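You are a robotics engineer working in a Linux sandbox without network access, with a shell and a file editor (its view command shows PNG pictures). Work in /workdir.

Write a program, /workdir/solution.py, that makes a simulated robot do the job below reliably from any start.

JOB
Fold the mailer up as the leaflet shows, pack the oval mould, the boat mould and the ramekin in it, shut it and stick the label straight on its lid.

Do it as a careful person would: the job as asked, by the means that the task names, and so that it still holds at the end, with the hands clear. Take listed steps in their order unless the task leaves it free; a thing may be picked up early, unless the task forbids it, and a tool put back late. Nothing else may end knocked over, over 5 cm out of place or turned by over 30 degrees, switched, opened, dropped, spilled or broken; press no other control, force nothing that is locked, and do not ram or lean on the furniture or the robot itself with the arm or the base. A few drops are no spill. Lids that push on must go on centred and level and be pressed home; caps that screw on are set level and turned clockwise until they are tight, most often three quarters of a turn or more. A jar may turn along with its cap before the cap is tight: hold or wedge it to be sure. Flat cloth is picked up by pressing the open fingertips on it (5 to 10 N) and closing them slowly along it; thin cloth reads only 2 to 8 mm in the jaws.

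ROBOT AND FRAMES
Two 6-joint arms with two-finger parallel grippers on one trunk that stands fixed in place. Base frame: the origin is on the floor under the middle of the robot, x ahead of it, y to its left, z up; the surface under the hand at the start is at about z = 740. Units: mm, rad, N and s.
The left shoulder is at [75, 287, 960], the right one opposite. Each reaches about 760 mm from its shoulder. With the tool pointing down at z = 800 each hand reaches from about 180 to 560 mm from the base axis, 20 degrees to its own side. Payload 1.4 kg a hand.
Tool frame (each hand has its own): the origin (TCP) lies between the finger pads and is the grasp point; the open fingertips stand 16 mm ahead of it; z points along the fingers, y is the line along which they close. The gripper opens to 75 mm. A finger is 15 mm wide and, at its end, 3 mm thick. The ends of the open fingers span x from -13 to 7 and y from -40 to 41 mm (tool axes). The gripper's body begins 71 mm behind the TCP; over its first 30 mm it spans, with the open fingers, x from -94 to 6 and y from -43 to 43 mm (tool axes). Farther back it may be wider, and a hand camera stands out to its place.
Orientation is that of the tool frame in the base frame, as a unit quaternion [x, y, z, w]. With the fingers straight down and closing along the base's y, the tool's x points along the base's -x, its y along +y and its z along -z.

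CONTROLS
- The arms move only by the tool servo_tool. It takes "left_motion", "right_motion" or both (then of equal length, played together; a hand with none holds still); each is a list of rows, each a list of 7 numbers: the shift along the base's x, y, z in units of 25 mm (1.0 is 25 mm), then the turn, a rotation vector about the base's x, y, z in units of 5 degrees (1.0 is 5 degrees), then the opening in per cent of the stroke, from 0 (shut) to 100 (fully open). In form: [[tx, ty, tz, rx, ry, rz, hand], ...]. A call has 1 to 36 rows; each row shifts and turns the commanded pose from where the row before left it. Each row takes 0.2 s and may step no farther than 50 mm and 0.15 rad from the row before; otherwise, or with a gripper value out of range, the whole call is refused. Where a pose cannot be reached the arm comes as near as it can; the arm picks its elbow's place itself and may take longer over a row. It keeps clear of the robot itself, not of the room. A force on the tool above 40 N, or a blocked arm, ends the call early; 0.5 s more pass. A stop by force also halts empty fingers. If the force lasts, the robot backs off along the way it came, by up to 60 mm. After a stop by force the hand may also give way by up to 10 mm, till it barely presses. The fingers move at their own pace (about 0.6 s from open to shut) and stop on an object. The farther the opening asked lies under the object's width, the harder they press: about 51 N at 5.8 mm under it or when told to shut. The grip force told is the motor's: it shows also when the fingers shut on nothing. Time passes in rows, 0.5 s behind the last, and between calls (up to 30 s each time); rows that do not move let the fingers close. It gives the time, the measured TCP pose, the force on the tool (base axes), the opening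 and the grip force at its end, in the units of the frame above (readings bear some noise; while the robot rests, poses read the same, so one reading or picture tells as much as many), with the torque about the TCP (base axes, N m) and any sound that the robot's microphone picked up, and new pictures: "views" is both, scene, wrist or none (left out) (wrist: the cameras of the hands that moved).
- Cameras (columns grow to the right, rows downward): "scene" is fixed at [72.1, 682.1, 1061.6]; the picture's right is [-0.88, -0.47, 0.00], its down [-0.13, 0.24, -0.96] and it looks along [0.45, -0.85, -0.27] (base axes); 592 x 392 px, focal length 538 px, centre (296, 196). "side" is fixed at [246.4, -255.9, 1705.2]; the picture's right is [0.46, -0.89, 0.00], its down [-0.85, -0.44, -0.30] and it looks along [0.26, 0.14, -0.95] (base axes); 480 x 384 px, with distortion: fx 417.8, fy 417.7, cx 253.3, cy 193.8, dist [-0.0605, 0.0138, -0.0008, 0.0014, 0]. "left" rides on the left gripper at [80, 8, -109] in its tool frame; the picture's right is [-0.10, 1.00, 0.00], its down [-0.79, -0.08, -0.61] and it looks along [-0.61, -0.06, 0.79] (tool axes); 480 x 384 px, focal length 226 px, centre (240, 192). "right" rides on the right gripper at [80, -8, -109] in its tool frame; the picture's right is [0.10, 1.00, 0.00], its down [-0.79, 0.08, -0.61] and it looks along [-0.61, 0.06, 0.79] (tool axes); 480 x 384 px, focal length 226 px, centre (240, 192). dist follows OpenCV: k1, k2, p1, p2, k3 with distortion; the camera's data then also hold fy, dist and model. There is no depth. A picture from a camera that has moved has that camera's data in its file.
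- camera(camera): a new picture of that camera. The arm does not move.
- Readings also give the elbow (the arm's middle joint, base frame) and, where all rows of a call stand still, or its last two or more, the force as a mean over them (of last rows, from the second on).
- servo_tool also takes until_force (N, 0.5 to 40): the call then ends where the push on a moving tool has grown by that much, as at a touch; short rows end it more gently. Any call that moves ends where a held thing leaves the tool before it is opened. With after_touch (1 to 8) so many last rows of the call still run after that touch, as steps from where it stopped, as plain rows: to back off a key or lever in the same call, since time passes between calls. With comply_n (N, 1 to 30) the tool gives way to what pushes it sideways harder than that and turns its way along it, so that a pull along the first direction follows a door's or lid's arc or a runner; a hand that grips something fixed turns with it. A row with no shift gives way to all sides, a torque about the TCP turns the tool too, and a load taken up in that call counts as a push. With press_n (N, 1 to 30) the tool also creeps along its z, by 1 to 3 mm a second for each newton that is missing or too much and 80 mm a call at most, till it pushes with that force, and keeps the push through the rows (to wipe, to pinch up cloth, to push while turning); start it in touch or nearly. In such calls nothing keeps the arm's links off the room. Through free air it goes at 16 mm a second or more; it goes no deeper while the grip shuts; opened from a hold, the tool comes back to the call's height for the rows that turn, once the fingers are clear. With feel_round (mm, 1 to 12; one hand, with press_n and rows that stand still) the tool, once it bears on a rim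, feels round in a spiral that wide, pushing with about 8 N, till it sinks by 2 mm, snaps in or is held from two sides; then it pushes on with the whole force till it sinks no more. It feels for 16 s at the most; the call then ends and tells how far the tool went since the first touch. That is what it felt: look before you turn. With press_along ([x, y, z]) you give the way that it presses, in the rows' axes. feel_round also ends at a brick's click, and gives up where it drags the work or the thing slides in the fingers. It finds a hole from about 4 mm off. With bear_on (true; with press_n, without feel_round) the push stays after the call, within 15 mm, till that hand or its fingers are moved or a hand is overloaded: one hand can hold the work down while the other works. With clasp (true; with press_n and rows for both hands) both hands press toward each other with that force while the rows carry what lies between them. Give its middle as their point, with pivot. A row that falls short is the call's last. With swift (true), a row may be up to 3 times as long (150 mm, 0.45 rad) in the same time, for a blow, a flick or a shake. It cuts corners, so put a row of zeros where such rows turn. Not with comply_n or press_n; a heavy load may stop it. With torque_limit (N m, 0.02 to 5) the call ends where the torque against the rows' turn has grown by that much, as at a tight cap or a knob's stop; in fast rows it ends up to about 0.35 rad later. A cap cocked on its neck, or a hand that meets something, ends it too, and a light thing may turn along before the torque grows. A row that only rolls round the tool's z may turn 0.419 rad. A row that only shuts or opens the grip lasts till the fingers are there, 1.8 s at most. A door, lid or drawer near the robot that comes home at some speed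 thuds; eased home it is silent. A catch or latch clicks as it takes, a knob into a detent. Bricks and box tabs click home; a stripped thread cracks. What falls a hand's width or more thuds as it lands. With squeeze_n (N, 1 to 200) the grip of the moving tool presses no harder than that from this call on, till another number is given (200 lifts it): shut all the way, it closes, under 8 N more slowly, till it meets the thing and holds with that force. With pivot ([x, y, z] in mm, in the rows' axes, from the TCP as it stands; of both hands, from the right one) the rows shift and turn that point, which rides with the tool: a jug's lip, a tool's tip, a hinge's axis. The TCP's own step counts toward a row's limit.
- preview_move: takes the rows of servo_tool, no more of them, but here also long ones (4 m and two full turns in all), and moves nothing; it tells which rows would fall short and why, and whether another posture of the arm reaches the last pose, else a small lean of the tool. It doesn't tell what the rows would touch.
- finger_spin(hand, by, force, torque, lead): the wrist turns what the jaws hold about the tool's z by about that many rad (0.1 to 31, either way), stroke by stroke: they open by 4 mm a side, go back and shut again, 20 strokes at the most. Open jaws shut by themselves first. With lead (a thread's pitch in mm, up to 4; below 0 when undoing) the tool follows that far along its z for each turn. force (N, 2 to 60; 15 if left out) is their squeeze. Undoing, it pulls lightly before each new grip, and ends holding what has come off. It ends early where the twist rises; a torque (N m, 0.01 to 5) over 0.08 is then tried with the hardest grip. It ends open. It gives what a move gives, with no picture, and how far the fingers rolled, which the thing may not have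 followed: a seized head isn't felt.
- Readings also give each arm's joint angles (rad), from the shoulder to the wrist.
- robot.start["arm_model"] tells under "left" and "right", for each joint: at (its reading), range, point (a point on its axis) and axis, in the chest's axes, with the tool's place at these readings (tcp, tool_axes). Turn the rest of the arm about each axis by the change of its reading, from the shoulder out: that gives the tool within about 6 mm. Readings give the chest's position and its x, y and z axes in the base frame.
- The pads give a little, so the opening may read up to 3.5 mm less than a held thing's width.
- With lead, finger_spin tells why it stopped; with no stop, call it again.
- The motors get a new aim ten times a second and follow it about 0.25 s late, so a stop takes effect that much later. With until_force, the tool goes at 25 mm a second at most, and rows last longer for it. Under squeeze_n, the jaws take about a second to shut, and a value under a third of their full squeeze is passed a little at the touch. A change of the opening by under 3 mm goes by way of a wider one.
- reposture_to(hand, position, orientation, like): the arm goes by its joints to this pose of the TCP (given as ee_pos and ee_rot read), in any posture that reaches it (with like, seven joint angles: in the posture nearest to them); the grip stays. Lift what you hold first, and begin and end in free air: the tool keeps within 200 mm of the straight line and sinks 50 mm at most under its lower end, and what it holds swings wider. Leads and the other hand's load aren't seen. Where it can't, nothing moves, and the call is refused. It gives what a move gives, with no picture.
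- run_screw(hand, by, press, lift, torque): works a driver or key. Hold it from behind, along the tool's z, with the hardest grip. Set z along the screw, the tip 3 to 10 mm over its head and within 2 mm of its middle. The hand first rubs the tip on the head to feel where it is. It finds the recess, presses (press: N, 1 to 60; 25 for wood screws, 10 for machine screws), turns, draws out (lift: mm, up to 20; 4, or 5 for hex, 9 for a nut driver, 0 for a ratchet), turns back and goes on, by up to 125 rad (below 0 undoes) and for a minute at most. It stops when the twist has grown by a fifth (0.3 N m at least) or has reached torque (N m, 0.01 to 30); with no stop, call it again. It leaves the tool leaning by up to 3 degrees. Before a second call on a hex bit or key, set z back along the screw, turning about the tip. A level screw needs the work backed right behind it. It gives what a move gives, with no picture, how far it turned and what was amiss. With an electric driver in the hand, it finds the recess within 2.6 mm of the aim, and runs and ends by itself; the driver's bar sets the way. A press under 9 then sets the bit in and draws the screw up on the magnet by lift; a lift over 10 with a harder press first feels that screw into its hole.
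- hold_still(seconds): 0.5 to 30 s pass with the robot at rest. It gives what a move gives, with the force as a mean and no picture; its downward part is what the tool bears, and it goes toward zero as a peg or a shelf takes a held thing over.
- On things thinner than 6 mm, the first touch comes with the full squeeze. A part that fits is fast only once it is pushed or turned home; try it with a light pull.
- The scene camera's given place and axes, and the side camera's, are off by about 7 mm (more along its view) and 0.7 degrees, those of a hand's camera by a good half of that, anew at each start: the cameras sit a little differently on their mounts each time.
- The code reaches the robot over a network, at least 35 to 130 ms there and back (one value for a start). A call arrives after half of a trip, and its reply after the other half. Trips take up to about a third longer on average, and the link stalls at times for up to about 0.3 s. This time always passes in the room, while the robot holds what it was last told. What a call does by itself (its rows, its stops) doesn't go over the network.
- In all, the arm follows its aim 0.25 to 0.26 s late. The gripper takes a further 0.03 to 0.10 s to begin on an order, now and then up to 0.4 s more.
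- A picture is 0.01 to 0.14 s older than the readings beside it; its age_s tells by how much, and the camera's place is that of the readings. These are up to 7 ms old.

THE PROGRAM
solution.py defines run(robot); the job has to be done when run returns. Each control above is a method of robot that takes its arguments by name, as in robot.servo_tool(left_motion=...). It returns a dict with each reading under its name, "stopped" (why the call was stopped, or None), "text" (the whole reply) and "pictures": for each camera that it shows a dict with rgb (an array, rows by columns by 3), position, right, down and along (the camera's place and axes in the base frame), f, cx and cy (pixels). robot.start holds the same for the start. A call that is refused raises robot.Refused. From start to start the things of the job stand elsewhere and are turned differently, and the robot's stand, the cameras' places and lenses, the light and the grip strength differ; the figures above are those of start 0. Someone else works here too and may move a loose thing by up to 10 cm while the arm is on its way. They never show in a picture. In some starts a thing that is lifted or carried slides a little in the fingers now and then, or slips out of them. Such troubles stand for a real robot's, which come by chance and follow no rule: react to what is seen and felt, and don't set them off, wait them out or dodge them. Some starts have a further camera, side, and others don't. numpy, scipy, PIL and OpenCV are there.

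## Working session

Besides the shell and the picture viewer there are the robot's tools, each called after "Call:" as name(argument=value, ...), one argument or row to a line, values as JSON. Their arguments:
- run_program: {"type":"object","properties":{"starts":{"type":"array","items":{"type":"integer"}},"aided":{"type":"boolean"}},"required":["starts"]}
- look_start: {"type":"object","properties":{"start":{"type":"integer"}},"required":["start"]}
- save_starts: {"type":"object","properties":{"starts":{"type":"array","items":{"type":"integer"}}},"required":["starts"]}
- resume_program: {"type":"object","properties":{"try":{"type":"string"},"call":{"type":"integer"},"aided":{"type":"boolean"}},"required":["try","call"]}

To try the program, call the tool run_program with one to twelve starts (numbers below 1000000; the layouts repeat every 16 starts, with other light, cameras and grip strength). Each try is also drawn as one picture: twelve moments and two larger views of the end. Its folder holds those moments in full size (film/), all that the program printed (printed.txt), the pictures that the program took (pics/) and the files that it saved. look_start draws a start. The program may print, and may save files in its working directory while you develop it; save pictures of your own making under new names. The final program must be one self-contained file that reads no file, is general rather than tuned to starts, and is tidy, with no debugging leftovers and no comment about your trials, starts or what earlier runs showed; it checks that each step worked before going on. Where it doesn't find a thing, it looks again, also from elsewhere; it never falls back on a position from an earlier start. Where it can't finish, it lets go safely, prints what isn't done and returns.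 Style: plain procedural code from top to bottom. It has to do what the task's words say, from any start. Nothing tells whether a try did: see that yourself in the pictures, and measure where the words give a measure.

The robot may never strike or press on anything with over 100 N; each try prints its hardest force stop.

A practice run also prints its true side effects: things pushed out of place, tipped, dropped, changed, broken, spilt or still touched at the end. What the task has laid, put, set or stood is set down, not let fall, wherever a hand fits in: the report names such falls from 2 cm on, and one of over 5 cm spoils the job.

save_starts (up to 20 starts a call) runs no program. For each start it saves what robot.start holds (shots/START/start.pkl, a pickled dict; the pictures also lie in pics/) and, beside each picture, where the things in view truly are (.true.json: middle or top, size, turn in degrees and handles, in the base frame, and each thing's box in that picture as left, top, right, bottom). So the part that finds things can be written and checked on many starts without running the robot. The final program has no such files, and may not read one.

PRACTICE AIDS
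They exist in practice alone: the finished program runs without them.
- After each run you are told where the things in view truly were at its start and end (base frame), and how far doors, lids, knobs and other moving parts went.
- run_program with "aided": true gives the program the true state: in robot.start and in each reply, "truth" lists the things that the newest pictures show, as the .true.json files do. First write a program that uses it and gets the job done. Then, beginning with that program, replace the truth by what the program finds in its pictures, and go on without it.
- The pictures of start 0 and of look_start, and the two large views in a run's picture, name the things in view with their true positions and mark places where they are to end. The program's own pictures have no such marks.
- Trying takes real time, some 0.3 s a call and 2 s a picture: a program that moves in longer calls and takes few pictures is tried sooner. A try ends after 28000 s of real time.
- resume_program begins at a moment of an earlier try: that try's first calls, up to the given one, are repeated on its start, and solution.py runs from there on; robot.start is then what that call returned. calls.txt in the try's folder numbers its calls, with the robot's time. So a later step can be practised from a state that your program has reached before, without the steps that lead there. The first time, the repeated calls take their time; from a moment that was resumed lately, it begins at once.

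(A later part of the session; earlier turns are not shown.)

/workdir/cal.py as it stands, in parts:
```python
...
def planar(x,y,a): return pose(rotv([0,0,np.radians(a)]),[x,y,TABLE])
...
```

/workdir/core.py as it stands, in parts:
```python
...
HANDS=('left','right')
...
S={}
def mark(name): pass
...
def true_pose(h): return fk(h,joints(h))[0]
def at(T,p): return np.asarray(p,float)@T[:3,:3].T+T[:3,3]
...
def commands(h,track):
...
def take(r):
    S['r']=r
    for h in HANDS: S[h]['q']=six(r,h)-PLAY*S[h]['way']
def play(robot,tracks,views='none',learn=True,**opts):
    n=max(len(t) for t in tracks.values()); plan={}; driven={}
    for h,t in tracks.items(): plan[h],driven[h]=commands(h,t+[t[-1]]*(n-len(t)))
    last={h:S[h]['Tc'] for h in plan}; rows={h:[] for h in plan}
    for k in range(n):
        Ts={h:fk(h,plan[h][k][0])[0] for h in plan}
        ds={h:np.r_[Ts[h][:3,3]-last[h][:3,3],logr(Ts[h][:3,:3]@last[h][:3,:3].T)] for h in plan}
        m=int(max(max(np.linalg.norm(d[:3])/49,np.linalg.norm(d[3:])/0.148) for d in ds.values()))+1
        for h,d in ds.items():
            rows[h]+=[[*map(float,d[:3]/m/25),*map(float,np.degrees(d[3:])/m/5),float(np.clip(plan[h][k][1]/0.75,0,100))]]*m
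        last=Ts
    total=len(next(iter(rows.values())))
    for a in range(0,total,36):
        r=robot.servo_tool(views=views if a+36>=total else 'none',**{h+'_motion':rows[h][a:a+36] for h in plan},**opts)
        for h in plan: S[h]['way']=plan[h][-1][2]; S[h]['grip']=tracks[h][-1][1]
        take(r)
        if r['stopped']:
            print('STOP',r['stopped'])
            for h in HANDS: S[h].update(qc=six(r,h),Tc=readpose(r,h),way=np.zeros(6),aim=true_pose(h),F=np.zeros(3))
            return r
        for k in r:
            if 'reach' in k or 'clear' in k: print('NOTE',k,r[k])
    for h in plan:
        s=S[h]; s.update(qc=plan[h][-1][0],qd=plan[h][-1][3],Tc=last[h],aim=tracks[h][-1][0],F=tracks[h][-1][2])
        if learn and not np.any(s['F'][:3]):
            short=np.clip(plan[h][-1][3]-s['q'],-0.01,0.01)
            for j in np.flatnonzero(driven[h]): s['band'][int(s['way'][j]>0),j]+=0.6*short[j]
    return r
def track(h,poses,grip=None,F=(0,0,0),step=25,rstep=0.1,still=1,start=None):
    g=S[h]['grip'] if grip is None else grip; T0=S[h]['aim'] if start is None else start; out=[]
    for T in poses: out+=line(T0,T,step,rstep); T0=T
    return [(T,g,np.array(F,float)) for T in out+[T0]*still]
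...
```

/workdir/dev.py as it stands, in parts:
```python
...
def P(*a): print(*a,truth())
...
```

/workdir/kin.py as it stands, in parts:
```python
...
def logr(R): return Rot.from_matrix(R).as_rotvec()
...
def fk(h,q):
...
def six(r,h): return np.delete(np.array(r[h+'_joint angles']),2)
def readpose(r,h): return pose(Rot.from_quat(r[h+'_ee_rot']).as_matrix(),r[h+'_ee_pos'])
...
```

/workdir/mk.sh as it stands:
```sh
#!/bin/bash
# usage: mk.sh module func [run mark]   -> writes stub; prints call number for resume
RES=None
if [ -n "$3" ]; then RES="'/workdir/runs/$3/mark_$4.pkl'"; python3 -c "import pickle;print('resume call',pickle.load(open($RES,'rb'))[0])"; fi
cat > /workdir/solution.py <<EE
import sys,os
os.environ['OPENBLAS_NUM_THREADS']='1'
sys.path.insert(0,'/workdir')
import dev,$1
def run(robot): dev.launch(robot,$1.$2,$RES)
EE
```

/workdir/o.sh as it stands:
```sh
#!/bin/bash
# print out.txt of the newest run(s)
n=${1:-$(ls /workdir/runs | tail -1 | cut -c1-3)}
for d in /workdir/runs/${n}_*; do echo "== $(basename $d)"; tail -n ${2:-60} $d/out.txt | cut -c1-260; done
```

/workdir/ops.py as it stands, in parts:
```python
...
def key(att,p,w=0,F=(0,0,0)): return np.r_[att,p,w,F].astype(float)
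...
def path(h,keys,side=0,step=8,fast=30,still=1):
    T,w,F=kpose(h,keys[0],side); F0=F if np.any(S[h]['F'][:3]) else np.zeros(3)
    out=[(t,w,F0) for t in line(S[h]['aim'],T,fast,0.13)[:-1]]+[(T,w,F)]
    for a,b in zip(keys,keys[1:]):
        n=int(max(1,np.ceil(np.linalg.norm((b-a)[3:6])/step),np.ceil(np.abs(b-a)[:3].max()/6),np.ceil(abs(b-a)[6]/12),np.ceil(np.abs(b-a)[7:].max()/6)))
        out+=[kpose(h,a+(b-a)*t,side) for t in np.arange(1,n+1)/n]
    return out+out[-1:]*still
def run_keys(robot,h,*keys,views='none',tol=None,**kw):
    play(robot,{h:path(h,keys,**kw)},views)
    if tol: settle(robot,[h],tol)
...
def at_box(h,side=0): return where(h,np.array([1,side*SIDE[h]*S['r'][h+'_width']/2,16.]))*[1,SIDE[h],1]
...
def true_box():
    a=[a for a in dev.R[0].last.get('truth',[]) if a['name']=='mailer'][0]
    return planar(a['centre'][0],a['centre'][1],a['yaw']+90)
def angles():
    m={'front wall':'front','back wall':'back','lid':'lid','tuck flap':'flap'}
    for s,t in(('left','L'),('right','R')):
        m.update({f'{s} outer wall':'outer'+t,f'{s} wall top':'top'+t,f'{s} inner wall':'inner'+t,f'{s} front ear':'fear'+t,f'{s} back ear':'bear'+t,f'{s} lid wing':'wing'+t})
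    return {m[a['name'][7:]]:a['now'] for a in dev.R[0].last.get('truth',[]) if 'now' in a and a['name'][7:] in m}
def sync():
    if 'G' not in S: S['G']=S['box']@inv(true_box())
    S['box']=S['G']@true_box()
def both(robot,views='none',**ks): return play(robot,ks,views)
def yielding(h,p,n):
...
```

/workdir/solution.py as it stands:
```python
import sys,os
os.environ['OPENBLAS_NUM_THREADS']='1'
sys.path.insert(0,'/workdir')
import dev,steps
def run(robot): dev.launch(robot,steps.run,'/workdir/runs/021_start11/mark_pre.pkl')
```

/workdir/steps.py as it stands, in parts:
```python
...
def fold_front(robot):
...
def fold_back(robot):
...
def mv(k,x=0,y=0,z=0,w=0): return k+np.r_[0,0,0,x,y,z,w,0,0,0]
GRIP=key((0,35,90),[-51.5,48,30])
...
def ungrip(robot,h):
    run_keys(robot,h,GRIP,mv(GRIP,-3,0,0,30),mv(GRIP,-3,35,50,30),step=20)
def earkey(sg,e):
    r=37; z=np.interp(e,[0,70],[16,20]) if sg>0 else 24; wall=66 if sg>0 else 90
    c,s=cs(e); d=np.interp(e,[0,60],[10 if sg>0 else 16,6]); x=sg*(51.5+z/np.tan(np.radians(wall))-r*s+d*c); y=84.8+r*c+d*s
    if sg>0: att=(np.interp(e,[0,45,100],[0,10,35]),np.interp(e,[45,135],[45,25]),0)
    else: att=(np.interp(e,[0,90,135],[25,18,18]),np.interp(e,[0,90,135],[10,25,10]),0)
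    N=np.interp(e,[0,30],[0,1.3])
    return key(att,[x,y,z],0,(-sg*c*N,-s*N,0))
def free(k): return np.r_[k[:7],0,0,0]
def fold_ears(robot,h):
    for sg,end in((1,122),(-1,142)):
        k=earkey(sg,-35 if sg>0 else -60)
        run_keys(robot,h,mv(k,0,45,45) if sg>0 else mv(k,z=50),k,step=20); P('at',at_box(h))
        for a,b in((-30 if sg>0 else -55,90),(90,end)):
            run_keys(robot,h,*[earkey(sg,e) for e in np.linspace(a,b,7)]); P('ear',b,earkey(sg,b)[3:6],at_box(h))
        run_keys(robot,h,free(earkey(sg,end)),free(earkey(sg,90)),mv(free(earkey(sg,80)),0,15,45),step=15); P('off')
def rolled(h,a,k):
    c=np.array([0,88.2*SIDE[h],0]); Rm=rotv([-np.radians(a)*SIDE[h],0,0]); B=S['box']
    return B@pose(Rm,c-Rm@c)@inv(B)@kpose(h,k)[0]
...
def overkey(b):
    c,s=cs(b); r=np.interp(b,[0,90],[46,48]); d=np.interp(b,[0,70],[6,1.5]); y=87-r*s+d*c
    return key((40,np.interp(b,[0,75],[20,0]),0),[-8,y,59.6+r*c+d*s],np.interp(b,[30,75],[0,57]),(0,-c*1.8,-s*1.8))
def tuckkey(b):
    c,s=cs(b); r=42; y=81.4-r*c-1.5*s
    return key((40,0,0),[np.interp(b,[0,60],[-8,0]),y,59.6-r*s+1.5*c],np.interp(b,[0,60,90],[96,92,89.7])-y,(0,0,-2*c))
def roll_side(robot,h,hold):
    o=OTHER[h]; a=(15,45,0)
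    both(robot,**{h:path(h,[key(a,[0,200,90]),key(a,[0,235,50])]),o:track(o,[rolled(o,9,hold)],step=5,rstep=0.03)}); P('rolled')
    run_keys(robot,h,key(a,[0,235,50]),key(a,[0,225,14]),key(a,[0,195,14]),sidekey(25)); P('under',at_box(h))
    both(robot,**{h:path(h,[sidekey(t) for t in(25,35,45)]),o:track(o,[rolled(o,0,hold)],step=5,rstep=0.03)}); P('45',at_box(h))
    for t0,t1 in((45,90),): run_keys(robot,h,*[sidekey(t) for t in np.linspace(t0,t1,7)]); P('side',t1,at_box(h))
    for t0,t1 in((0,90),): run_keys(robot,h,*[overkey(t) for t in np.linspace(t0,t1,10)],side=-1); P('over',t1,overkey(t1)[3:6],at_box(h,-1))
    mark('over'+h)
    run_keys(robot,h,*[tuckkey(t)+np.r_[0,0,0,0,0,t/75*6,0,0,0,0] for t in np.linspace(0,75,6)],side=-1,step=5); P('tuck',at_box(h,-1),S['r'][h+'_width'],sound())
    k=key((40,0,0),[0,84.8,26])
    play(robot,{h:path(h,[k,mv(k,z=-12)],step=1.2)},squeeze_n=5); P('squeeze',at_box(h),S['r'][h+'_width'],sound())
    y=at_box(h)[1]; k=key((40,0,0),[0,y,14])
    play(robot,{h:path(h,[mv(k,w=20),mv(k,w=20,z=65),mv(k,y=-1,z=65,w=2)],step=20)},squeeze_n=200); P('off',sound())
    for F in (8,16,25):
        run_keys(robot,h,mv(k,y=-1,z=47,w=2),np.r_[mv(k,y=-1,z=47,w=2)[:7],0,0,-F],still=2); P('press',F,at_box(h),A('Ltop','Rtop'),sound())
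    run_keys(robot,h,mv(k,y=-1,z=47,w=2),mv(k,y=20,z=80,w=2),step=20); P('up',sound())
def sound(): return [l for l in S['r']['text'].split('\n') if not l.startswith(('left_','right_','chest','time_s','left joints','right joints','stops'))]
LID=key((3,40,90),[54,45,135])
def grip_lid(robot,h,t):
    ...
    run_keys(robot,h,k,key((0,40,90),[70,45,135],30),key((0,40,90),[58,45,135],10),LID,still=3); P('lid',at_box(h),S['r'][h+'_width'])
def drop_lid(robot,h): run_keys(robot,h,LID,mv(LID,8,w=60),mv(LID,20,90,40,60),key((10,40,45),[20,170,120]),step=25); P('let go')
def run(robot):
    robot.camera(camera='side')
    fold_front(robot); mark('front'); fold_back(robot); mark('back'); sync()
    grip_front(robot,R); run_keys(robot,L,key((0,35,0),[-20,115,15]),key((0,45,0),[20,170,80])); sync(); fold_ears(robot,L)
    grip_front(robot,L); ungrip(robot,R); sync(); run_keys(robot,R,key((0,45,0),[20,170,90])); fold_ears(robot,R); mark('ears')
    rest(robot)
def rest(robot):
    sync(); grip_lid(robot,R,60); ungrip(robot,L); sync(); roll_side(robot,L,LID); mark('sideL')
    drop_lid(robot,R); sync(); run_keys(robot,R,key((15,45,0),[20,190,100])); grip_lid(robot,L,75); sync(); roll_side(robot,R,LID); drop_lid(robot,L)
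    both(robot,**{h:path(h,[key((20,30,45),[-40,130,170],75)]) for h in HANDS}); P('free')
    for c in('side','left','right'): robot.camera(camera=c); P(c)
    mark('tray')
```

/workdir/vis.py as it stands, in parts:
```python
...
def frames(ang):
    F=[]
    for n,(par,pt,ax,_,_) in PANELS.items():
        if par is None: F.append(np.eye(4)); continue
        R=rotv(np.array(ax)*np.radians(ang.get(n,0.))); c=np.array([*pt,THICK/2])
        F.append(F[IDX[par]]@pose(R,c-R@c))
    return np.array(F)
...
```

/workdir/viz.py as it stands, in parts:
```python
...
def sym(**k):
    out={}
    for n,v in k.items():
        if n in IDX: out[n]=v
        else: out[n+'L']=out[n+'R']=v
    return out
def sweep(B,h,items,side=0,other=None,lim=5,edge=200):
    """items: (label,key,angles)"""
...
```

```bash
cd /workdir
python3 - <<'E'
s=open('core.py').read()
a=s.index("def play("); b=s.index("def track(")
s=s[:a]+'''def rows_for(plan,n):
    """rows of servo_tool that lead through the planned joint commands, and the plan's index for each row"""
    last={h:S[h]['Tc'] for h in plan}; rows={h:[] for h in plan}; index=[]
    for k in range(n):
        Ts={h:fk(h,plan[h][k][0])[0] for h in plan}
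        ds={h:np.r_[Ts[h][:3,3]-last[h][:3,3],logr(Ts[h][:3,:3]@last[h][:3,:3].T)] for h in plan}
        m=int(max(max(np.linalg.norm(d[:3])/49,np.linalg.norm(d[3:])/0.148) for d in ds.values()))+1
        for h,d in ds.items():
            rows[h]+=[[*map(float,d[:3]/m/25),*map(float,np.degrees(d[3:])/m/5),float(np.clip(plan[h][k][1]/0.75,0,100))]]*m
        last=Ts; index+=[k]*m
    return rows,index,last
def play(robot,tracks,views='none',learn=True,again=3,**opts):
    n=max(len(t) for t in tracks.values()); tracks={h:t+t[-1:]*(n-len(t)) for h,t in tracks.items()}; plan={}; driven={}
    for h,t in tracks.items(): plan[h],driven[h]=commands(h,t)
    rows,index,last=rows_for(plan,n)
    for a in range(0,len(index),36):
        r=robot.servo_tool(views=views if a+36>=len(index) else 'none',**{h+'_motion':rows[h][a:a+36] for h in plan},**opts)
        for h in plan: S[h]['way']=plan[h][-1][2]; S[h]['grip']=tracks[h][-1][1]
        take(r)
        if r['stopped']:
            print('STOP',r['stopped'][:70])
            idle={h:[(S[h]['aim'],S[h]['grip'],S[h]['F'])] for h in HANDS if h not in plan}
            for h in HANDS: S[h].update(qc=six(r,h),Tc=readpose(r,h),way=np.zeros(6),aim=true_pose(h),F=np.zeros(3))
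            if 'left the tool' not in r['stopped'] or not again: return r
            k=index[min(a+int(r['stopped'].split('row ')[1].split()[0]),len(index)-1)]
            return play(robot,{**idle,**{h:t[k:]+t[-1:] for h,t in tracks.items()}},views,False,again-1,**opts)
        for k in r:
            if 'reach' in k or 'clear' in k: print('NOTE',k,r[k])
    for h in plan:
        s=S[h]; s.update(qc=plan[h][-1][0],qd=plan[h][-1][3],Tc=last[h],aim=tracks[h][-1][0],F=tracks[h][-1][2])
        if learn and not np.any(s['F'][:3]):
            short=np.clip(plan[h][-1][3]-s['q'],-0.01,0.01)
            for j in np.flatnonzero(driven[h]): s['band'][int(s['way'][j]>0),j]+=0.6*short[j]
    return r
'''+s[b:]
open('core.py','w').write(s)
s=open('ops.py').read()
s=s.replace("    S['box']=S['G']@true_box()\n","    S['box']=S['G']@true_box(); S.setdefault('ang',{}).update(angles())\n")
s+='''def spot(name,x,y,off,**ang):
    """a point beside a panel, given as on the flat blank, and the panel's inward normal"""
    T=frames(ang)[IDX[name]]; return at(T,[x,y,THICK/2+off]),T[:3,2]
def ramp(t,ts,vs): return np.interp(t,ts,vs)
'''
open('ops.py','w').write(s)
s=open('steps.py').read()
a=s.index("def earkey("); b=s.index("def free(")
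s=s[:a]+'''def earkey(sg,e):
    if sg>0:
        p,n=spot('bearL',51.5+ramp(e,[30,90],[31,24]),84.8+33,-ramp(e,[0,60],[10,6]),back=S['ang']['back'],bearL=e)
        att=(ramp(e,[0,45,100],[0,10,35]),ramp(e,[45,135],[45,25]),0)
    else:
        p,n=spot('fearL',-51.5-24,84.8+36,-ramp(e,[0,60],[16,6]),front=90,fearL=e)
        att=(ramp(e,[0,90,135],[25,18,18]),ramp(e,[0,90,135],[10,25,10]),0)
    return key(att,p,0,n*ramp(e,[0,30],[0,1.3]))
'''+s[b:]
s=s.replace("for sg,end in((1,122),(-1,142)):","for sg,end in((1,122),(-1,135)):")
a=s.index("LID=key("); b=s.index("def drop_lid")
s=s[:a]+'''LID=key((2,40,90),[54,45,135],0,(0,0,-3))
def grip_lid(robot,h):
    ang={n:S['ang'][n] for n in('back','lid')}
    x=np.mean([spot('lid',d,0,0,**ang)[0][0] for d in(190,250)]); k=key((0,40,90),[x,45,135],75)
    run_keys(robot,h,key((0,40,90),[40,170,140],75),mv(k,0,100,40),k,step=25); P('lid',at_box(h))
    run_keys(robot,h,k,key((0,40,90),[70,45,135],35),mv(free(LID),w=14),step=12)
    run_keys(robot,h,mv(free(LID),w=14),free(LID),free(LID),free(LID),LID,still=2); P('lid',at_box(h),S['r'][h+'_width'])
'''+s[b:]
s=s.replace("run_keys(robot,h,LID,mv(LID,8,w=60),mv(LID,20,90,40,60),","k=free(LID); run_keys(robot,h,k,mv(k,8,w=60),mv(k,20,90,40,60),")
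s=s.replace("grip_lid(robot,R,60)","grip_lid(robot,R)").replace("grip_lid(robot,L,75)","grip_lid(robot,L)")
s=s.replace("o:track(o,[rolled(o,0,hold)],step=5,rstep=0.03)","o:track(o,[rolled(o,0,hold)],step=5,rstep=0.03)+path(o,[hold])[-1:]")
s=s.replace("def run(robot):\n    robot.camera(camera='side')\n    fold_front(robot); mark('front'); fold_back(robot); mark('back'); sync()\n","def run(robot):\n    robot.camera(camera='side')\n    fold_front(robot); mark('front'); fold_back(robot); mark('back'); ears(robot)\ndef ears(robot):\n    robot.camera(camera='side'); sync()\n")
open('steps.py','w').write(s)
E
cat > t1.py <<'E'
from viz import *
from steps import *
B=planar(417,-17,-2); S['ang']={'back':72}
ang=lambda **k:sym(front=90,back=72,lid=4,**k)
sweep(B,L,[(f'bear{e}',earkey(1,e),ang(bearL=max(e,0),fear=-37)) for e in (-35,0,30,60,90,122)],0,GRIP,lim=6)
sweep(B,L,[(f'fear{e}',earkey(-1,e),ang(bearL=62,fearL=max(e,-37))) for e in (-60,-30,0,30,60,90,135)],0,GRIP,lim=6)
E
python3 t1.py
```

```text
bear-35: body/wingL=3  LR 
bear0: f-/bearL=-0 f+/bearL=1  LR 
bear30: f-/bearL=1 f+/bearL=2  LR 
bear60: f-/bearL=-0 f+/bearL=1  LR 
bear90: f-/bearL=1 f+/bearL=3  LR 
bear122: f-/bearL=2 f+/bearL=4  LR 
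fear-60:   LR 
fear-30: f+/fearL=4 f-/fearL=5  LR 
fear0: f-/fearL=6  LR 
fear30: f-/fearL=3 f+/fearL=4  LR 
fear60: f-/fearL=1 f+/fearL=3  LR 
fear90: f-/fearL=0 f+/fearL=3  LR 
fear135: f-/fearL=-7 f+/fearL=-2  LR 
```

```bash
cd /workdir; ./mk.sh steps ears 028_start11 back
```

```text
resume call 60
```

Call:
resume_program(
  try="028_start11",
  call=60,
  aided=true,
)

```text
start 11: the program ran to its end; ended at 188 s after 25 calls; force stops 0; side effects: sb box front is still touched; picture: runs/029_start11/film.png
truly, at the start (base frame, mm): mailer middle [427.0, -25.0, 741.0], turned -90.0 degrees; oval mould middle [450.0, -374.0, 749.0], turned -26.0 degrees; mailer inside top [431.0, -25.0, 743.0], turned -90.0 degrees; boat mould middle [470.0, 304.0, 748.0], turned 167.0 degrees; ramekin middle [577.0, 300.0, 751.0], turned 129.0 degrees; label middle [524.0, -355.0, 815.0], turned -90.0 degrees; mailer right front ear middle [348.0, -132.0, 741.0], turned to -0.0 degrees (shut 90.0, open 0.0); mailer left front ear middle [348.0, 83.0, 741.0], turned to -0.0 degrees (shut 90.0, open 0.0); mailer right wall top middle [427.0, -174.0, 741.0], turned to -0.0 degrees (shut 90.0, open 0.0); mailer right outer wall middle [427.0, -142.0, 741.0], turned to -0.0 degrees (shut 90.0, open 0.0); mailer right inner wall middle [427.0, -206.0, 741.0], turned to -0.0 degrees (shut 90.0, open 0.0); mailer left wall top middle [427.0, 125.0, 741.0], turned to -0.0 degrees (shut 90.0, open 0.0); mailer left outer wall middle [427.0, 93.0, 741.0], turned to -0.0 degrees (shut 90.0, open 0.0); mailer left inner wall middle [427.0, 157.0, 741.0], turned to -0.0 degrees (shut 90.0, open 0.0); mailer front wall middle [347.0, -24.0, 741.0],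 turned to -0.0 degrees (shut 90.0, open 0.0); mailer right back ear middle [506.0, -132.0, 741.0], turned to 0.0 degrees (shut 90.0, open 0.0)
truly, at the end (base frame, mm): mailer middle [423.0, -19.0, 742.0], turned -92.0 degrees; oval mould middle [450.0, -374.0, 749.0], turned -26.0 degrees; mailer inside top [427.0, -19.0, 743.0], turned -92.0 degrees; boat mould middle [470.0, 304.0, 748.0], turned 167.0 degrees; ramekin middle [577.0, 300.0, 751.0], turned 129.0 degrees; label middle [524.0, -355.0, 815.0], turned -90.0 degrees; mailer left front ear middle [395.0, 76.0, 768.0], turned to 66.9 degrees (shut 90.0, open 0.0); mailer right front ear middle [392.0, -109.0, 769.0], turned to 75.1 degrees (shut 90.0, open 0.0); mailer front wall middle [372.0, -17.0, 770.0], turned to 91.6 degrees (shut 90.0, open 0.0); mailer right outer wall middle [420.0, -136.0, 742.0], turned to 0.3 degrees (shut 90.0, open 0.0); mailer left outer wall middle [426.0, 99.0, 742.0], turned to 0.6 degrees (shut 90.0, open 0.0); mailer right back ear middle [467.0, -122.0, 773.0], turned to 39.4 degrees (shut 90.0, open 0.0); mailer right wall top middle [419.0, -169.0, 743.0], turned to -0.0 degrees (shut 90.0, open 0.0); mailer right inner wall middle [418.0, -200.0, 743.0], turned to -0.0 degrees (shut 90.0, open 0.0); mailer left back ear middle [474.0, 83.0, 772.0], turned to 35.5 degrees (shut 90.0, open 0.0); mailer left wall top middle [427.0, 131.0, 742.0], turned to 0.9 degrees (shut 90.0, open 0.0)
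truly, parts that move: mailer right front ear turns from 90 (shut) to 0 (open) degrees: -0 at the start, -76.2 to 145.9 on the way, 75.1 at the end; mailer left front ear turns from 90 (shut) to 0 (open) degrees: -0 at the start, -76.2 to 130.4 on the way, 66.9 at the end; mailer right wall top turns from 90 (shut) to 0 (open) degrees: -0 at the start, -0 to -0 on the way, -0 at the end; mailer right outer wall turns from 90 (shut) to 0 (open) degrees: -0 at the start, -0 to 0.9 on the way, 0.3 at the end; mailer right inner wall turns from 90 (shut) to 0 (open) degrees: -0 at the start, -0 to -0 on the way, -0 at the end; mailer left wall top turns from 90 (shut) to 0 (open) degrees: -0 at the start, -0.1 to 0.9 on the way, 0.9 at the end; mailer left outer wall turns from 90 (shut) to 0 (open) degrees: -0 at the start, -0.1 to 2.7 on the way, 0.6 at the end; mailer left inner wall turns from 90 (shut) to 0 (open) degrees: -0 at the start, -0.1 to 0.5 on the way, 0.5 at the end
```

```bash
cd /workdir; ./o.sh 029 90
```

```text
== 029_start11
64 grip [-51.1  44.8  32.4] 2.3 Lfear=-37 Rfear=-37 front=90 @[424.0, -19.0, 742.0] -2 t0
66 at [ 86.2 101.9  25.7] back=72 @[424.0, -19.0, 742.0] -2 t0
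67 ear 90 [27.7 90.8 34.6] [26.9 94.  33.6] Lbear=71 Lwing=2 back=86 front=94 @[417.0, -20.0, 744.0] -1 t2
68 ear 122 [29.4 72.4 34.1] [39.3 93.3 30.4] Lbear=57 Lwing=6 back=88 @[422.0, -28.0, 744.0] -4 t3
69 off Lbear=36 Lwing=1 front=93 @[421.0, -26.0, 742.0] -3 t0
70 at [-95.   91.8  21.5] back=72 @[421.0, -26.0, 742.0] -2 t0
71 ear 90 [-15.5  90.8  25.5] [-15.6  88.5  27.8] Lfear=78 @[422.0, -25.0, 742.0] -3 t0
72 ear 135 [-21.8  63.6  25.5] [-20.5  64.6  28. ] Lfear=130 @[422.0, -25.0, 741.0] -2 t0
73 off Lfear=67 @[422.0, -25.0, 742.0] -2 t0
75 grip [-51.9  49.2  29.5] 2.2 back=70 @[422.0, -23.0, 741.0] -2 t0
78 at [ 79.5 104.1  17.4] front=91 @[423.0, -23.0, 742.0] -2 t0
79 ear 90 [28.8 90.8 35.4] [25.9 93.  31.7] Rbear=77 Rwing=2 front=93 @[421.0, -22.0, 743.0] -2 t1
80 ear 122 [30.5 72.4 34.7] [35.7 92.4 27.6] Rbear=65 Rwing=5 @[427.0, -15.0, 743.0] 1 t1
81 off Rbear=40 Rwing=1 @[424.0, -17.0, 742.0] -1 t0
82 at [-91.7  89.7  22.4] back=72 @[423.0, -18.0, 742.0] -1 t0
83 ear 90 [-15.5  90.8  25.5] [-15.6  89.9  24.9] Rfear=78 @[424.0, -18.0, 742.0] -1 t0
84 ear 135 [-21.8  63.6  25.5] [-21.4  63.   27.3] Rfear=146 @[424.0, -18.0, 742.0] -1 t0
85 off Rfear=75 @[423.0, -19.0, 742.0] -2 t0
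85 MARK ears
85 Traceback (most recent call last):
  File "/workdir/dev.py", line 20, in launch
    try: fn(robot)
         ~~^^^^^^^
  File "/workdir/steps.py", line 108, in ears
    rest(robot)
    ~~~~^^^^^^^
  File "/workdir/steps.py", line 110, in rest
    sync(); grip_lid(robot,R); ungrip(robot,L); sync(); roll_side(robot,L,LID); mark('sideL')
            ~~~~~~~~^^^^^^^^^
  File "/workdir/steps.py", line 95, in grip_lid
    ang={n:S['ang'][n] for n in('back','lid')}
           ~~~~~~~~^^^
KeyError: 'lid'

85 END real 107 cpu 2 sim 188.2
```

```bash
cd /workdir; python3 - <<'E'
s=open('steps.py').read()
a=s.index("        p,n=spot('bearL'"); b=s.index("    else:\n        p,n=spot('fearL'")
s=s[:a]+'''        p,n=spot('bearL',51.5+ramp(e,[30,90],[28,24]),84.8+ramp(e,[30,90],[33,36]),-ramp(e,[0,60],[10,6]),back=ramp(e,[10,70],[S['ang']['back'],83]),bearL=e)
        att=(ramp(e,[0,45,80],[0,20,42]),ramp(e,[45,122],[45,20]),0)
'''+s[b:]
s=s.replace("for sg,end in((1,122),(-1,135)):","for sg,end in((1,125),(-1,140)):")
open('steps.py','w').write(s)
s=open('ops.py').read()
s=s.replace("S.setdefault('ang',{}).update(angles())","S['ang']={'lid':4,**S.get('ang',{}),**angles()}")
open('ops.py','w').write(s)
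E
cat > t1.py <<'E'
from viz import *
from steps import *
B=planar(417,-17,-2); S['ang']={'back':72}
for b in (72,90):
  ang=lambda **k:sym(front=90,back=b,lid=4,**k)
  sweep(B,L,[(f'{b} bear{e}',earkey(1,e),ang(bearL=max(e,0),fear=-37)) for e in (-35,0,30,45,60,90,110,125)],0,GRIP,lim=12)
E
python3 t1.py
```

```text
72 bear-35: body/wingL=3  LR 
72 bear0: f-/bearL=-1 f+/bearL=0  LR 
72 bear30: f-/bearL=-2 f+/bearL=0  LR 
72 bear45: f-/bearL=-2 f+/bearL=0  LR 
72 bear60: f-/bearL=-3 f+/bearL=-0  LR 
72 bear90: f-/bearL=0 f+/bearL=3  LR 
72 bear110: f-/bearL=3 f+/bearL=5  LR 
72 bear125: f-/bearL=5 f+/bearL=6  LR 
90 bear-35:   LR 
90 bear0: f-/bearL=12 f+/bearL=12  LR 
90 bear30: f-/bearL=7 f+/bearL=8  LR 
90 bear45: f-/bearL=4 f+/bearL=6  LR 
90 bear60: f-/bearL=1 f+/bearL=3 body/wingL=8  LR 
90 bear90: f-/bearL=0 f+/bearL=2 f-/wingL=11  LR 
90 bear110: f-/wingL=0 f-/bearL=0 f+/wingL=1 f+/bearL=3 body/wingL=9 body/lid=10  LR 
90 bear125: f-/wingL=-3 f+/wingL=-2 f-/bearL=0 f+/bearL=1 body/wingL=2 body/lid=2 body/flap=2  LR 
```

```bash
cd /workdir; sed -i 's/att=(ramp(e,\[0,45,80\],\[0,20,42\]),ramp(e,\[45,122\],\[45,20\]),0)/att=(ramp(e,[0,45,80,115],[0,20,42,48]),ramp(e,[45,122],[45,18]),0)/' steps.py; python3 t1.py | tail -3; ./mk.sh steps ears 028_start11 back
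```

```text
90 bear90: f-/bearL=0 f+/bearL=2 f-/wingL=12  LR 
90 bear110: f-/bearL=0 f+/bearL=3 f-/wingL=11 f+/wingL=11  LR 
90 bear125: f-/bearL=0 f+/bearL=1 f-/wingL=9 f+/wingL=9  LR 
resume call 60
```

Call:
resume_program(
  try="028_start11",
  call=60,
  aided=true,
)

```text
start 11: the program ran to its end; ended at 298 s after 64 calls; force stops 0; side effects: none; picture: runs/030_start11/film.png
truly, at the start (base frame, mm): mailer middle [427.0, -25.0, 741.0], turned -90.0 degrees; oval mould middle [450.0, -374.0, 749.0], turned -26.0 degrees; mailer inside top [431.0, -25.0, 743.0], turned -90.0 degrees; boat mould middle [470.0, 304.0, 748.0], turned 167.0 degrees; ramekin middle [577.0, 300.0, 751.0], turned 129.0 degrees; label middle [524.0, -355.0, 815.0], turned -90.0 degrees; mailer right front ear middle [348.0, -132.0, 741.0], turned to -0.0 degrees (shut 90.0, open 0.0); mailer left front ear middle [348.0, 83.0, 741.0], turned to -0.0 degrees (shut 90.0, open 0.0); mailer right wall top middle [427.0, -174.0, 741.0], turned to -0.0 degrees (shut 90.0, open 0.0); mailer right outer wall middle [427.0, -142.0, 741.0], turned to -0.0 degrees (shut 90.0, open 0.0); mailer right inner wall middle [427.0, -206.0, 741.0], turned to -0.0 degrees (shut 90.0, open 0.0); mailer left wall top middle [427.0, 125.0, 741.0], turned to -0.0 degrees (shut 90.0, open 0.0); mailer left outer wall middle [427.0, 93.0, 741.0], turned to -0.0 degrees (shut 90.0, open 0.0); mailer left inner wall middle [427.0, 157.0, 741.0], turned to -0.0 degrees (shut 90.0, open 0.0); mailer front wall middle [347.0, -24.0, 741.0], turned to -0.0 degrees (shut 90.0, open 0.0); mailer right back ear middle [506.0, -132.0, 741.0], turned to 0.0 degrees (shut 90.0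, open 0.0)
truly, at the end (base frame, mm): mailer middle [400.0, -18.0, 741.0], turned -119.0 degrees; oval mould middle [450.0, -374.0, 749.0], turned -26.0 degrees; mailer inside top [404.0, -20.0, 743.0], turned -119.0 degrees; boat mould middle [470.0, 304.0, 748.0], turned 167.0 degrees; ramekin middle [577.0, 300.0, 751.0], turned 129.0 degrees; label middle [524.0, -355.0, 815.0], turned -90.0 degrees; mailer right lid wing middle [438.0, -152.0, 839.0], turned to -1.4 degrees (shut 90.0, open 0.0); mailer tuck flap middle [512.0, -81.0, 908.0], turned to 1.0 degrees (shut 90.0, open 0.0); mailer right back ear middle [394.0, -126.0, 775.0], turned to 57.0 degrees (shut 90.0, open 0.0); mailer lid middle [486.0, -66.0, 839.0], turned to 1.5 degrees (shut 90.0, open 0.0); mailer left inner wall middle [451.0, 72.0, 803.0], turned to 67.8 degrees (shut 90.0, open 0.0); mailer right front ear middle [325.0, -85.0, 770.0], turned to 63.2 degrees (shut 90.0, open 0.0); mailer left wall top middle [463.0, 94.0, 787.0], turned to 39.8 degrees (shut 90.0, open 0.0); mailer left front ear middle [416.0, 74.0, 770.0], turned to 82.2 degrees (shut 90.0, open 0.0); mailer right outer wall middle [343.0, -121.0, 741.0], turned to -0.0 degrees (shut 90.0, open 0.0); mailer right wall top middle [327.0, -149.0, 742.0], turned to 1.1 degrees (shut 90.0, open 0.0)
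truly, parts that move: mailer right front ear turns from 90 (shut) to 0 (open) degrees: -0 at the start, -37.2 to 156.4 on the way, 63.2 at the end; mailer left front ear turns from 90 (shut) to 0 (open) degrees: -0 at the start, -37.2 to 138.5 on the way, 82.2 at the end; mailer right wall top turns from 90 (shut) to 0 (open) degrees: -0 at the start, -0 to 1.1 on the way, 1.1 at the end; mailer right outer wall turns from 90 (shut) to 0 (open) degrees: -0 at the start, -0 to 0.7 on the way, -0 at the end; mailer right inner wall turns from 90 (shut) to 0 (open) degrees: -0 at the start, -0 to 0.6 on the way, 0.4 at the end; mailer left wall top turns from 90 (shut) to 0 (open) degrees: -0 at the start, -0 to 75.8 on the way, 39.8 at the end; mailer left outer wall turns from 90 (shut) to 0 (open) degrees: -0 at the start, -0 to 90.4 on the way, 46 at the end; mailer left inner wall turns from 90 (shut) to 0 (open) degrees: -0 at the start, -0 to 117.5 on the way, 67.8 at the end
```

```bash
cd /workdir; ./o.sh 030 90
```

```text
== 030_start11
64 grip [-51.2  45.9  32.7] 2.3 Lfear=-37 Rfear=-37 front=90 @[424.0, -19.0, 742.0] -2 t0
66 at [ 85.4 102.8  22.3] back=72 @[424.0, -19.0, 742.0] -2 t0
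67 ear 90 [18.7 90.8 29.7] [17.2 86.8 31.9] Lbear=94 front=92 @[414.0, -18.0, 742.0] -1 t0
68 ear 125 [21.7 69.1 29.3] [25.6 65.7 34.5] Lbear=127 back=64 lid=3 @[415.0, -18.0, 742.0] -1 t0
69 off Lbear=65 @[415.0, -18.0, 742.0] -1 t0
70 at [-93.8  92.7  22.2]  @[416.0, -18.0, 742.0] -1 t0
71 ear 90 [-15.5  90.8  25.5] [-14.9  90.9  27.7] Lfear=85 @[418.0, -18.0, 742.0] -1 t0
72 ear 140 [-23.8  61.1  25.5] [-24.   60.2  28.6] Lfear=138 @[418.0, -19.0, 742.0] -1 t0
73 off Lfear=72 @[418.0, -19.0, 742.0] -1 t0
76 grip [-54.7  49.3  27.4] 2.3  @[420.0, -19.0, 742.0] -1 t0
79 at [ 84.6 104.8  13.3] front=91 @[421.0, -19.0, 742.0] -2 t0
80 ear 90 [18.7 90.8 29.7] [16.5 86.  33.3] Rbear=94 @[420.0, -20.0, 741.0] -3 t0
81 ear 125 [21.7 69.1 29.3] [23.8 66.  32.5] Rbear=120 back=67 @[421.0, -19.0, 741.0] -3 t0
82 off Rbear=62 @[421.0, -19.0, 741.0] -3 t0
83 at [-95.1  91.2  21.1] back=62 @[421.0, -19.0, 741.0] -3 t0
84 ear 90 [-15.5  90.8  25.5] [-16.9  91.5  26.3] Rfear=81 @[422.0, -19.0, 742.0] -2 t0
85 ear 140 [-23.8  61.1  25.5] [-24.6  59.9  27.6] Rfear=156 @[423.0, -18.0, 741.0] -2 t0
86 off Rfear=81 @[423.0, -18.0, 741.0] -2 t0
86 MARK ears
87 lid [115.8  43.3 138.5]  @[423.0, -18.0, 741.0] -2 t0
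89 lid [ 53.7  45.1 133.4] 2.2 back=85 lid=7 @[424.0, -18.0, 742.0] -2 t0
91 rolled  @[425.0, -20.0, 757.0] -3 t9
92 under [ -4.2 186.2  36.8] Linner=2 Louter=5 Ltop=3 @[425.0, -20.0, 757.0] -2 t9
93 45 [ -9.5 165.3  69.4] Lbear=75 Lfear=75 Linner=9 Louter=36 Ltop=10 @[419.0, -16.0, 742.0] -2 t1
94 side 90 [-10.2  90.9 107.5] Lbear=88 Lfear=88 Linner=6 Louter=85 Ltop=7 @[419.0, -17.0, 742.0] -2 t0
95 over 90 [-8.  39.  61.1] [-8.2 31.7 63.3] Linner=32 Louter=90 Ltop=63 front=80 @[419.0, -18.0, 741.0] -2 t0
95 MARK overleft
96 tuck [ 3.9 66.7 31.3] 22.2 [] Linner=84 Ltop=76 @[420.0, -18.0, 741.0] -2 t0
97 squeeze [ 5.  80.2 28.6] 14.5 [] Lfear=91 Linner=97 Ltop=74 @[420.0, -18.0, 741.0] -2 t0
98 off [] Lfear=90 Linner=112 Ltop=68 front=81 lid=12 @[404.0, -13.0, 752.0] -2 t9
99 press 8 [-6.4 85.5 57.9] Ltop=68.8 Rtop=? [] Lbear=90 lid=10 @[407.0, -15.0, 748.0] -2 t8
100 press 16 [-11.4  88.6  51.4] Ltop=68.8 Rtop=? [] lid=4 @[407.0, -15.0, 743.0] -3 t2
101 press 25 [-17.9  92.7  43.1] Ltop=69.0 Rtop=? []  @[408.0, -15.0, 741.0] -3 t0
102 up [] Linner=118 Ltop=60 lid=6 @[406.0, 9.0, 755.0] -2 t5
102 MARK sideL
103 let go Linner=116 Ltop=64 @[411.0, 3.0, 775.0] -3 t1
105 lid [ 57.3  40.1 142.2] Lbear=71 Linner=68 back=70 lid=2 @[412.0, 2.0, 742.0] -3 t0
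107 lid [ 54.3  49.  130.2] 0.1 Ltop=40 @[412.0, 2.0, 742.0] -3 t0
108 rolled Louter=50 @[412.0, 2.0, 742.0] -3 t0
109 under [ -8.3 184.6  37. ]  @[412.0, 2.0, 742.0] -3 t0
110 45 [ -7.5 165.6  73.9]  @[412.0, 2.0, 742.0] -3 t0
111 side 90 [ -7.5  87.4 105.8]  @[412.0, 2.0, 742.0] -3 t0
112 over 90 [-8.  39.  61.1] [-16.7  44.9  48. ]  @[412.0, 2.0, 742.0] -3 t0
112 MARK overright
113 tuck [-3.4 70.8 20.4] 22.1 []  @[412.0, 2.0, 741.0] -3 t0
114 squeeze [-0.2 83.8 14.6] 2.7 [] Rfear=91 front=85 @[412.0, 0.0, 741.0] -2 t0
115 off [] Lbear=68 Rfear=81 @[413.0, 1.0, 741.0] -2 t0
116 press 8 [-15.6  96.7  40.7] Ltop=? Rtop=0.7 [] Rfear=70 @[404.0, 2.0, 741.0] -7 t0
117 press 16 [-49.4 119.3  11.9] Ltop=39.8 Rtop=0.7 [] Lbear=65 Louter=46 Rfear=47 @[397.0, -14.0, 742.0] -25 t1
118 NOTE right hand out of reach, approached as far as the arm can row 8 (row 8: the arm would meet the robot's body; short by 8.0 mm and 0.035 rad)
118 press 25 [-56.6 124.4   6.1] Ltop=39.8 Rtop=1.1 ["right hand out of reach, approached as far as the arm can: row 8 (row 8: the arm would meet the robot's body; short by 8.0 mm and 0.035 rad)"] Rbear=57 Rfear=45 @[400.0, -18.0, 743.0] -29 t2
119 up [] Rfear=63 back=64 @[400.0, -18.0, 741.0] -29 t0
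120 let go  @[400.0, -18.0, 741.0] -29 t0
121 free Lfear=82 @[400.0, -18.0, 741.0] -29 t0
122 side  @[400.0, -18.0, 741.0] -29 t0
123 left  @[400.0, -18.0, 741.0] -29 t0
124 right  @[400.0, -18.0, 741.0] -29 t0
124 MARK tray
124 END real 228 cpu 5 sim None
```

```bash
cd /workdir
python3 - <<'E'
s=open('steps.py').read()
a=s.index("    run_keys(robot,h,*[tuckkey(t)+np.r_"); b=s.index("def sound()")
s=s[:a]+'''    for t0,t1 in((0,60),(60,80),(80,90)): run_keys(robot,h,*[tuckkey(t) for t in np.linspace(t0,t1,3)],side=-1,step=5); P('tuck',t1,at_box(h,-1),S['r'][h+'_width'],sound())
    k=key((40,0,0),[0,84.8,17.6],10.2)
    run_keys(robot,h,k,mv(k,z=-8),step=2); P('drag',at_box(h),S['r'][h+'_width'],sound())
'''+s[b:]
a=s.index("def rest(robot):")
s=s[:a]+'''EARS=key((35,0,0),[10,84.8,14])
def grip_ears(robot,h):
    run_keys(robot,h,mv(EARS,-35,10,75,55),mv(EARS,0,10,4,55),step=15,tol=2)
    run_keys(robot,h,mv(EARS,0,10,4,55),mv(EARS,0,0,4,12),mv(EARS,z=4),still=3); P('ears',at_box(h),S['r'][h+'_width'])
    run_keys(robot,h,mv(EARS,z=4),np.r_[EARS[:7],0,0,-8],step=2,still=2); P('down',at_box(h))
def rest(robot):
    robot.camera(camera='side')
    sync(); grip_lid(robot,R); ungrip(robot,L); sync(); grip_ears(robot,L)
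    run_keys(robot,R,free(LID),key((-8,40,90),[80,45,132])); P('tilt')
    k=key((-5,40,90),[72,45,132]); run_keys(robot,R,mv(k,w=60),mv(k,10,90,40,60),key((10,40,45),[20,170,120]),step=25); P('let go'); mark('held'); sync()
    roll_side(robot,R,np.r_[EARS[:7],0,0,-8]); mark('sideR')
    k=key((40,0,0),[0,84.8,17.6],10.2)
    run_keys(robot,R,mv(k,z=-6,w=12),mv(k,z=65,w=12),step=20,still=2); P('off',sound())
    k=key((25,0,0),[0,83.5,61],2)
    run_keys(robot,R,mv(k,z=15),k,np.r_[k[:7],0,0,-8],still=2); P('press',at_box(R),sound())
    run_keys(robot,R,np.r_[k[:7],0,0,-16],still=2); P('press',at_box(R),sound())
    run_keys(robot,R,mv(k,z=15)); P('up',sound())
'''
open('steps.py','w').write(s)
E
cat > t1.py <<'E'
from viz import *
from steps import *
B=planar(417,-17,-2)
ang=sym(front=82,back=86,lid=6,fear=75,bear=63)
sweep(B,L,[('over',mv(EARS,-35,10,75,55),ang),('in',mv(EARS,0,10,4,55),ang),('shut',mv(EARS,w=3),{**ang,'fearL':90,'bearL':90})],0,LID,lim=12)
ang=lambda **k:sym(front=90,back=90,lid=-3,fear=90,bear=90,**k)
sweep(B,L,[(f'over{b}',overkey(b),ang(outerL=88,topL=b,innerL=0)) for b in (60,90)]+[(f'tuck{b}',tuckkey(b),ang(outerL=90,topL=90,innerL=b)) for b in (30,60,90)],-1,EARS,lim=8)
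E
python3 t1.py;  ./mk.sh steps rest 030_start11 ears
```

```text
over:   LR 
in: f-/lid=1 f+/wingL=3 body/wingL=5 body/lid=7 f-/wingL=10  LR 
shut: f+/fearL=-0 f-/fearL=-0 f-/bearL=-0 f+/bearL=-0 f-/lid=1 f+/wingL=2 f-/wingL=2 body/wingL=6 f+/outerL=7 f-/base=7 body/lid=7 f+/base=7 f-/outerL=8 f+/lid=9  LR 
over60: f-/innerL=-7  LR 
over90: f-/innerL=-5 f+/outerL=2 f+/topL=5  LR 
tuck30: f-/innerL=-3 f+/outerL=4 f+/topL=5 f+/fearL=8  LR 
tuck60: f-/innerL=-1 f+/outerL=0 f+/topL=2 f+/fearL=6 f+/bearL=6 f+/innerL=8  LR 
tuck90: f-/innerL=-0 f+/outerL=-0 f+/topL=0 f-/topL=0 f-/fearL=3 f+/fearL=3 f-/bearL=3 f+/bearL=3 f-/outerL=5 f+/innerL=5 f-/front=8  LR 
resume call 86
```

```bash
cd /workdir; sed -i 's/EARS=key((35,0,0),\[10,84.8,14\])/EARS=key((42,0,0),[12,84.8,14])/' steps.py; python3 t1.py | head -3;  ./mk.sh steps rest 030_start11 ears
```

```text
over:   LR 
in: f-/base=10 f+/outerL=11  LR 
shut: f+/fearL=-0 f-/fearL=-0 f-/bearL=-0 f+/bearL=-0 f+/outerL=7 f-/base=7 f+/base=7 f-/outerL=8 body/fearL=9  LR 
resume call 86
```

Call:
resume_program(
  try="030_start11",
  call=86,
  aided=true,
)

```text
start 11: the program ran to its end; ended at 252 s after 24 calls; force stops 0; side effects: sb box left front ear is still touched; sb box left back ear is still touched; picture: runs/031_start11/film.png
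truly, at the start (base frame, mm): mailer middle [427.0, -25.0, 741.0], turned -90.0 degrees; oval mould middle [450.0, -374.0, 749.0], turned -26.0 degrees; mailer inside top [431.0, -25.0, 743.0], turned -90.0 degrees; boat mould middle [470.0, 304.0, 748.0], turned 167.0 degrees; ramekin middle [577.0, 300.0, 751.0], turned 129.0 degrees; label middle [524.0, -355.0, 815.0], turned -90.0 degrees; mailer right front ear middle [348.0, -132.0, 741.0], turned to -0.0 degrees (shut 90.0, open 0.0); mailer left front ear middle [348.0, 83.0, 741.0], turned to -0.0 degrees (shut 90.0, open 0.0); mailer right wall top middle [427.0, -174.0, 741.0], turned to -0.0 degrees (shut 90.0, open 0.0); mailer right outer wall middle [427.0, -142.0, 741.0], turned to -0.0 degrees (shut 90.0, open 0.0); mailer right inner wall middle [427.0, -206.0, 741.0], turned to -0.0 degrees (shut 90.0, open 0.0); mailer left wall top middle [427.0, 125.0, 741.0], turned to -0.0 degrees (shut 90.0, open 0.0); mailer left outer wall middle [427.0, 93.0, 741.0], turned to -0.0 degrees (shut 90.0, open 0.0); mailer left inner wall middle [427.0, 157.0, 741.0], turned to -0.0 degrees (shut 90.0, open 0.0); mailer front wall middle [347.0, -24.0, 741.0], turned to -0.0 degrees (shut 90.0, open 0.0); mailer right back ear middle [506.0, -132.0, 741.0], turned to 0.0 degrees (shut 90.0, open 0.0)
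truly, at the end (base frame, mm): mailer middle [431.0, -17.0, 741.0], turned -92.0 degrees; oval mould middle [450.0, -374.0, 749.0], turned -26.0 degrees; mailer inside top [435.0, -17.0, 743.0], turned -92.0 degrees; boat mould middle [470.0, 304.0, 748.0], turned 167.0 degrees; ramekin middle [577.0, 300.0, 751.0], turned 129.0 degrees; label middle [524.0, -355.0, 815.0], turned -90.0 degrees; mailer left front ear middle [406.0, 69.0, 769.0], turned to 91.6 degrees (shut 90.0, open 0.0); mailer left back ear middle [465.0, 66.0, 770.0], turned to 91.3 degrees (shut 90.0, open 0.0); mailer left outer wall middle [436.0, 101.0, 742.0], turned to 0.9 degrees (shut 90.0, open 0.0); mailer right lid wing middle [485.0, -117.0, 850.0], turned to 0.4 degrees (shut 90.0, open 0.0); mailer left wall top middle [438.0, 133.0, 742.0], turned to 0.8 degrees (shut 90.0, open 0.0); mailer right front ear middle [386.0, -119.0, 769.0], turned to 28.6 degrees (shut 90.0, open 0.0); mailer right back ear middle [460.0, -113.0, 770.0], turned to 62.0 degrees (shut 90.0, open 0.0); mailer right outer wall middle [427.0, -134.0, 742.0], turned to 0.0 degrees (shut 90.0, open 0.0); mailer front wall middle [380.0, -14.0, 770.0], turned to 89.8 degrees (shut 90.0, open 0.0); mailer back wall middle [484.0, -19.0, 771.0], turned to 87.2 degrees (shut 90.0, open 0.0)
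truly, parts that move: mailer right front ear turns from 90 (shut) to 0 (open) degrees: -0 at the start, -37.2 to 156.8 on the way, 28.6 at the end; mailer left front ear turns from 90 (shut) to 0 (open) degrees: -0 at the start, -37.2 to 140.8 on the way, 91.6 at the end; mailer right wall top turns from 90 (shut) to 0 (open) degrees: -0 at the start, -0 to 35.2 on the way, 27.5 at the end; mailer right outer wall turns from 90 (shut) to 0 (open) degrees: -0 at the start, -1 to 13 on the way, 0 at the end; mailer right inner wall turns from 90 (shut) to 0 (open) degrees: -0 at the start, -0.7 to 12.6 on the way, -0.7 at the end; mailer left wall top turns from 90 (shut) to 0 (open) degrees: -0 at the start, -0 to 0.9 on the way, 0.8 at the end; mailer left outer wall turns from 90 (shut) to 0 (open) degrees: -0 at the start, -0.1 to 7.9 on the way, 0.9 at the end; mailer left inner wall turns from 90 (shut) to 0 (open) degrees: -0 at the start, -0 to 0.5 on the way, 0.5 at the end
```

```bash
cd /workdir; ./o.sh 031 90
```

```text
== 031_start11
88 lid [116.5  42.7 142.7] Lbear=64 Lfear=73 back=63 front=91 lid=3 @[422.0, -18.0, 741.0] -2 t0
90 lid [ 53.7  46.6 132.2] 2.1 Rbear=62 back=85 lid=6 @[423.0, -18.0, 742.0] -2 t0
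94 ears [ 9.5 84.8 16.1] 2.2 Lbear=89 Lfear=89 @[424.0, -16.0, 742.0] -2 t0
95 down [ 9.7 85.2 15.4]  @[424.0, -16.0, 742.0] -2 t0
96 tilt lid=-7 @[426.0, -17.0, 741.0] -1 t0
97 let go lid=-1 @[427.0, -17.0, 742.0] -1 t0
97 MARK held
98 rolled Lfear=87 Louter=8 @[436.0, -15.0, 755.0] 1 t8
99 under [ -5.8 189.6  35.8] Rinner=2 Router=5 Rtop=2 @[436.0, -15.0, 756.0] 1 t9
100 45 [-11.2 170.1  64.7] Lbear=91 Lfear=92 Louter=2 Rinner=13 Router=13 Rtop=35 @[433.0, -16.0, 745.0] -1 t2
101 side 90 [ -7.7  87.2 106.8] Rfear=82 back=87 @[433.0, -17.0, 742.0] -1 t0
102 over 90 [-8.  39.  61.1] [-16.9  43.4  53.1] Router=-1 @[433.0, -17.0, 742.0] -1 t0
102 MARK overright
103 tuck 60 [-4.  60.9 20.8] 33.0 [] Rtop=28 @[433.0, -17.0, 742.0] -1 t0
104 tuck 80 [-0.8 74.8 17.2] 17.9 [] Rinner=-1 @[433.0, -17.0, 741.0] -1 t0
105 tuck 90 [ 0.7 81.7 16.3] 9.1 []  @[433.0, -17.0, 741.0] -1 t0
106 drag [ 4.3 83.3 12.6] 9.1 [] Rfear=85 @[433.0, -17.0, 741.0] -1 t0
106 MARK sideR
107 off [] Rfear=82 @[433.0, -16.0, 741.0] -1 t0
108 press [-15.4  90.5  38.7] [] Rfear=51 @[433.0, -16.0, 741.0] -1 t0
109 press [-31.2  99.8  21.4] [] Rfear=1 @[432.0, -17.0, 741.0] -2 t0
110 up [] Rfear=29 @[431.0, -17.0, 741.0] -2 t0
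110 END real 74 cpu 2 sim 252.0
```

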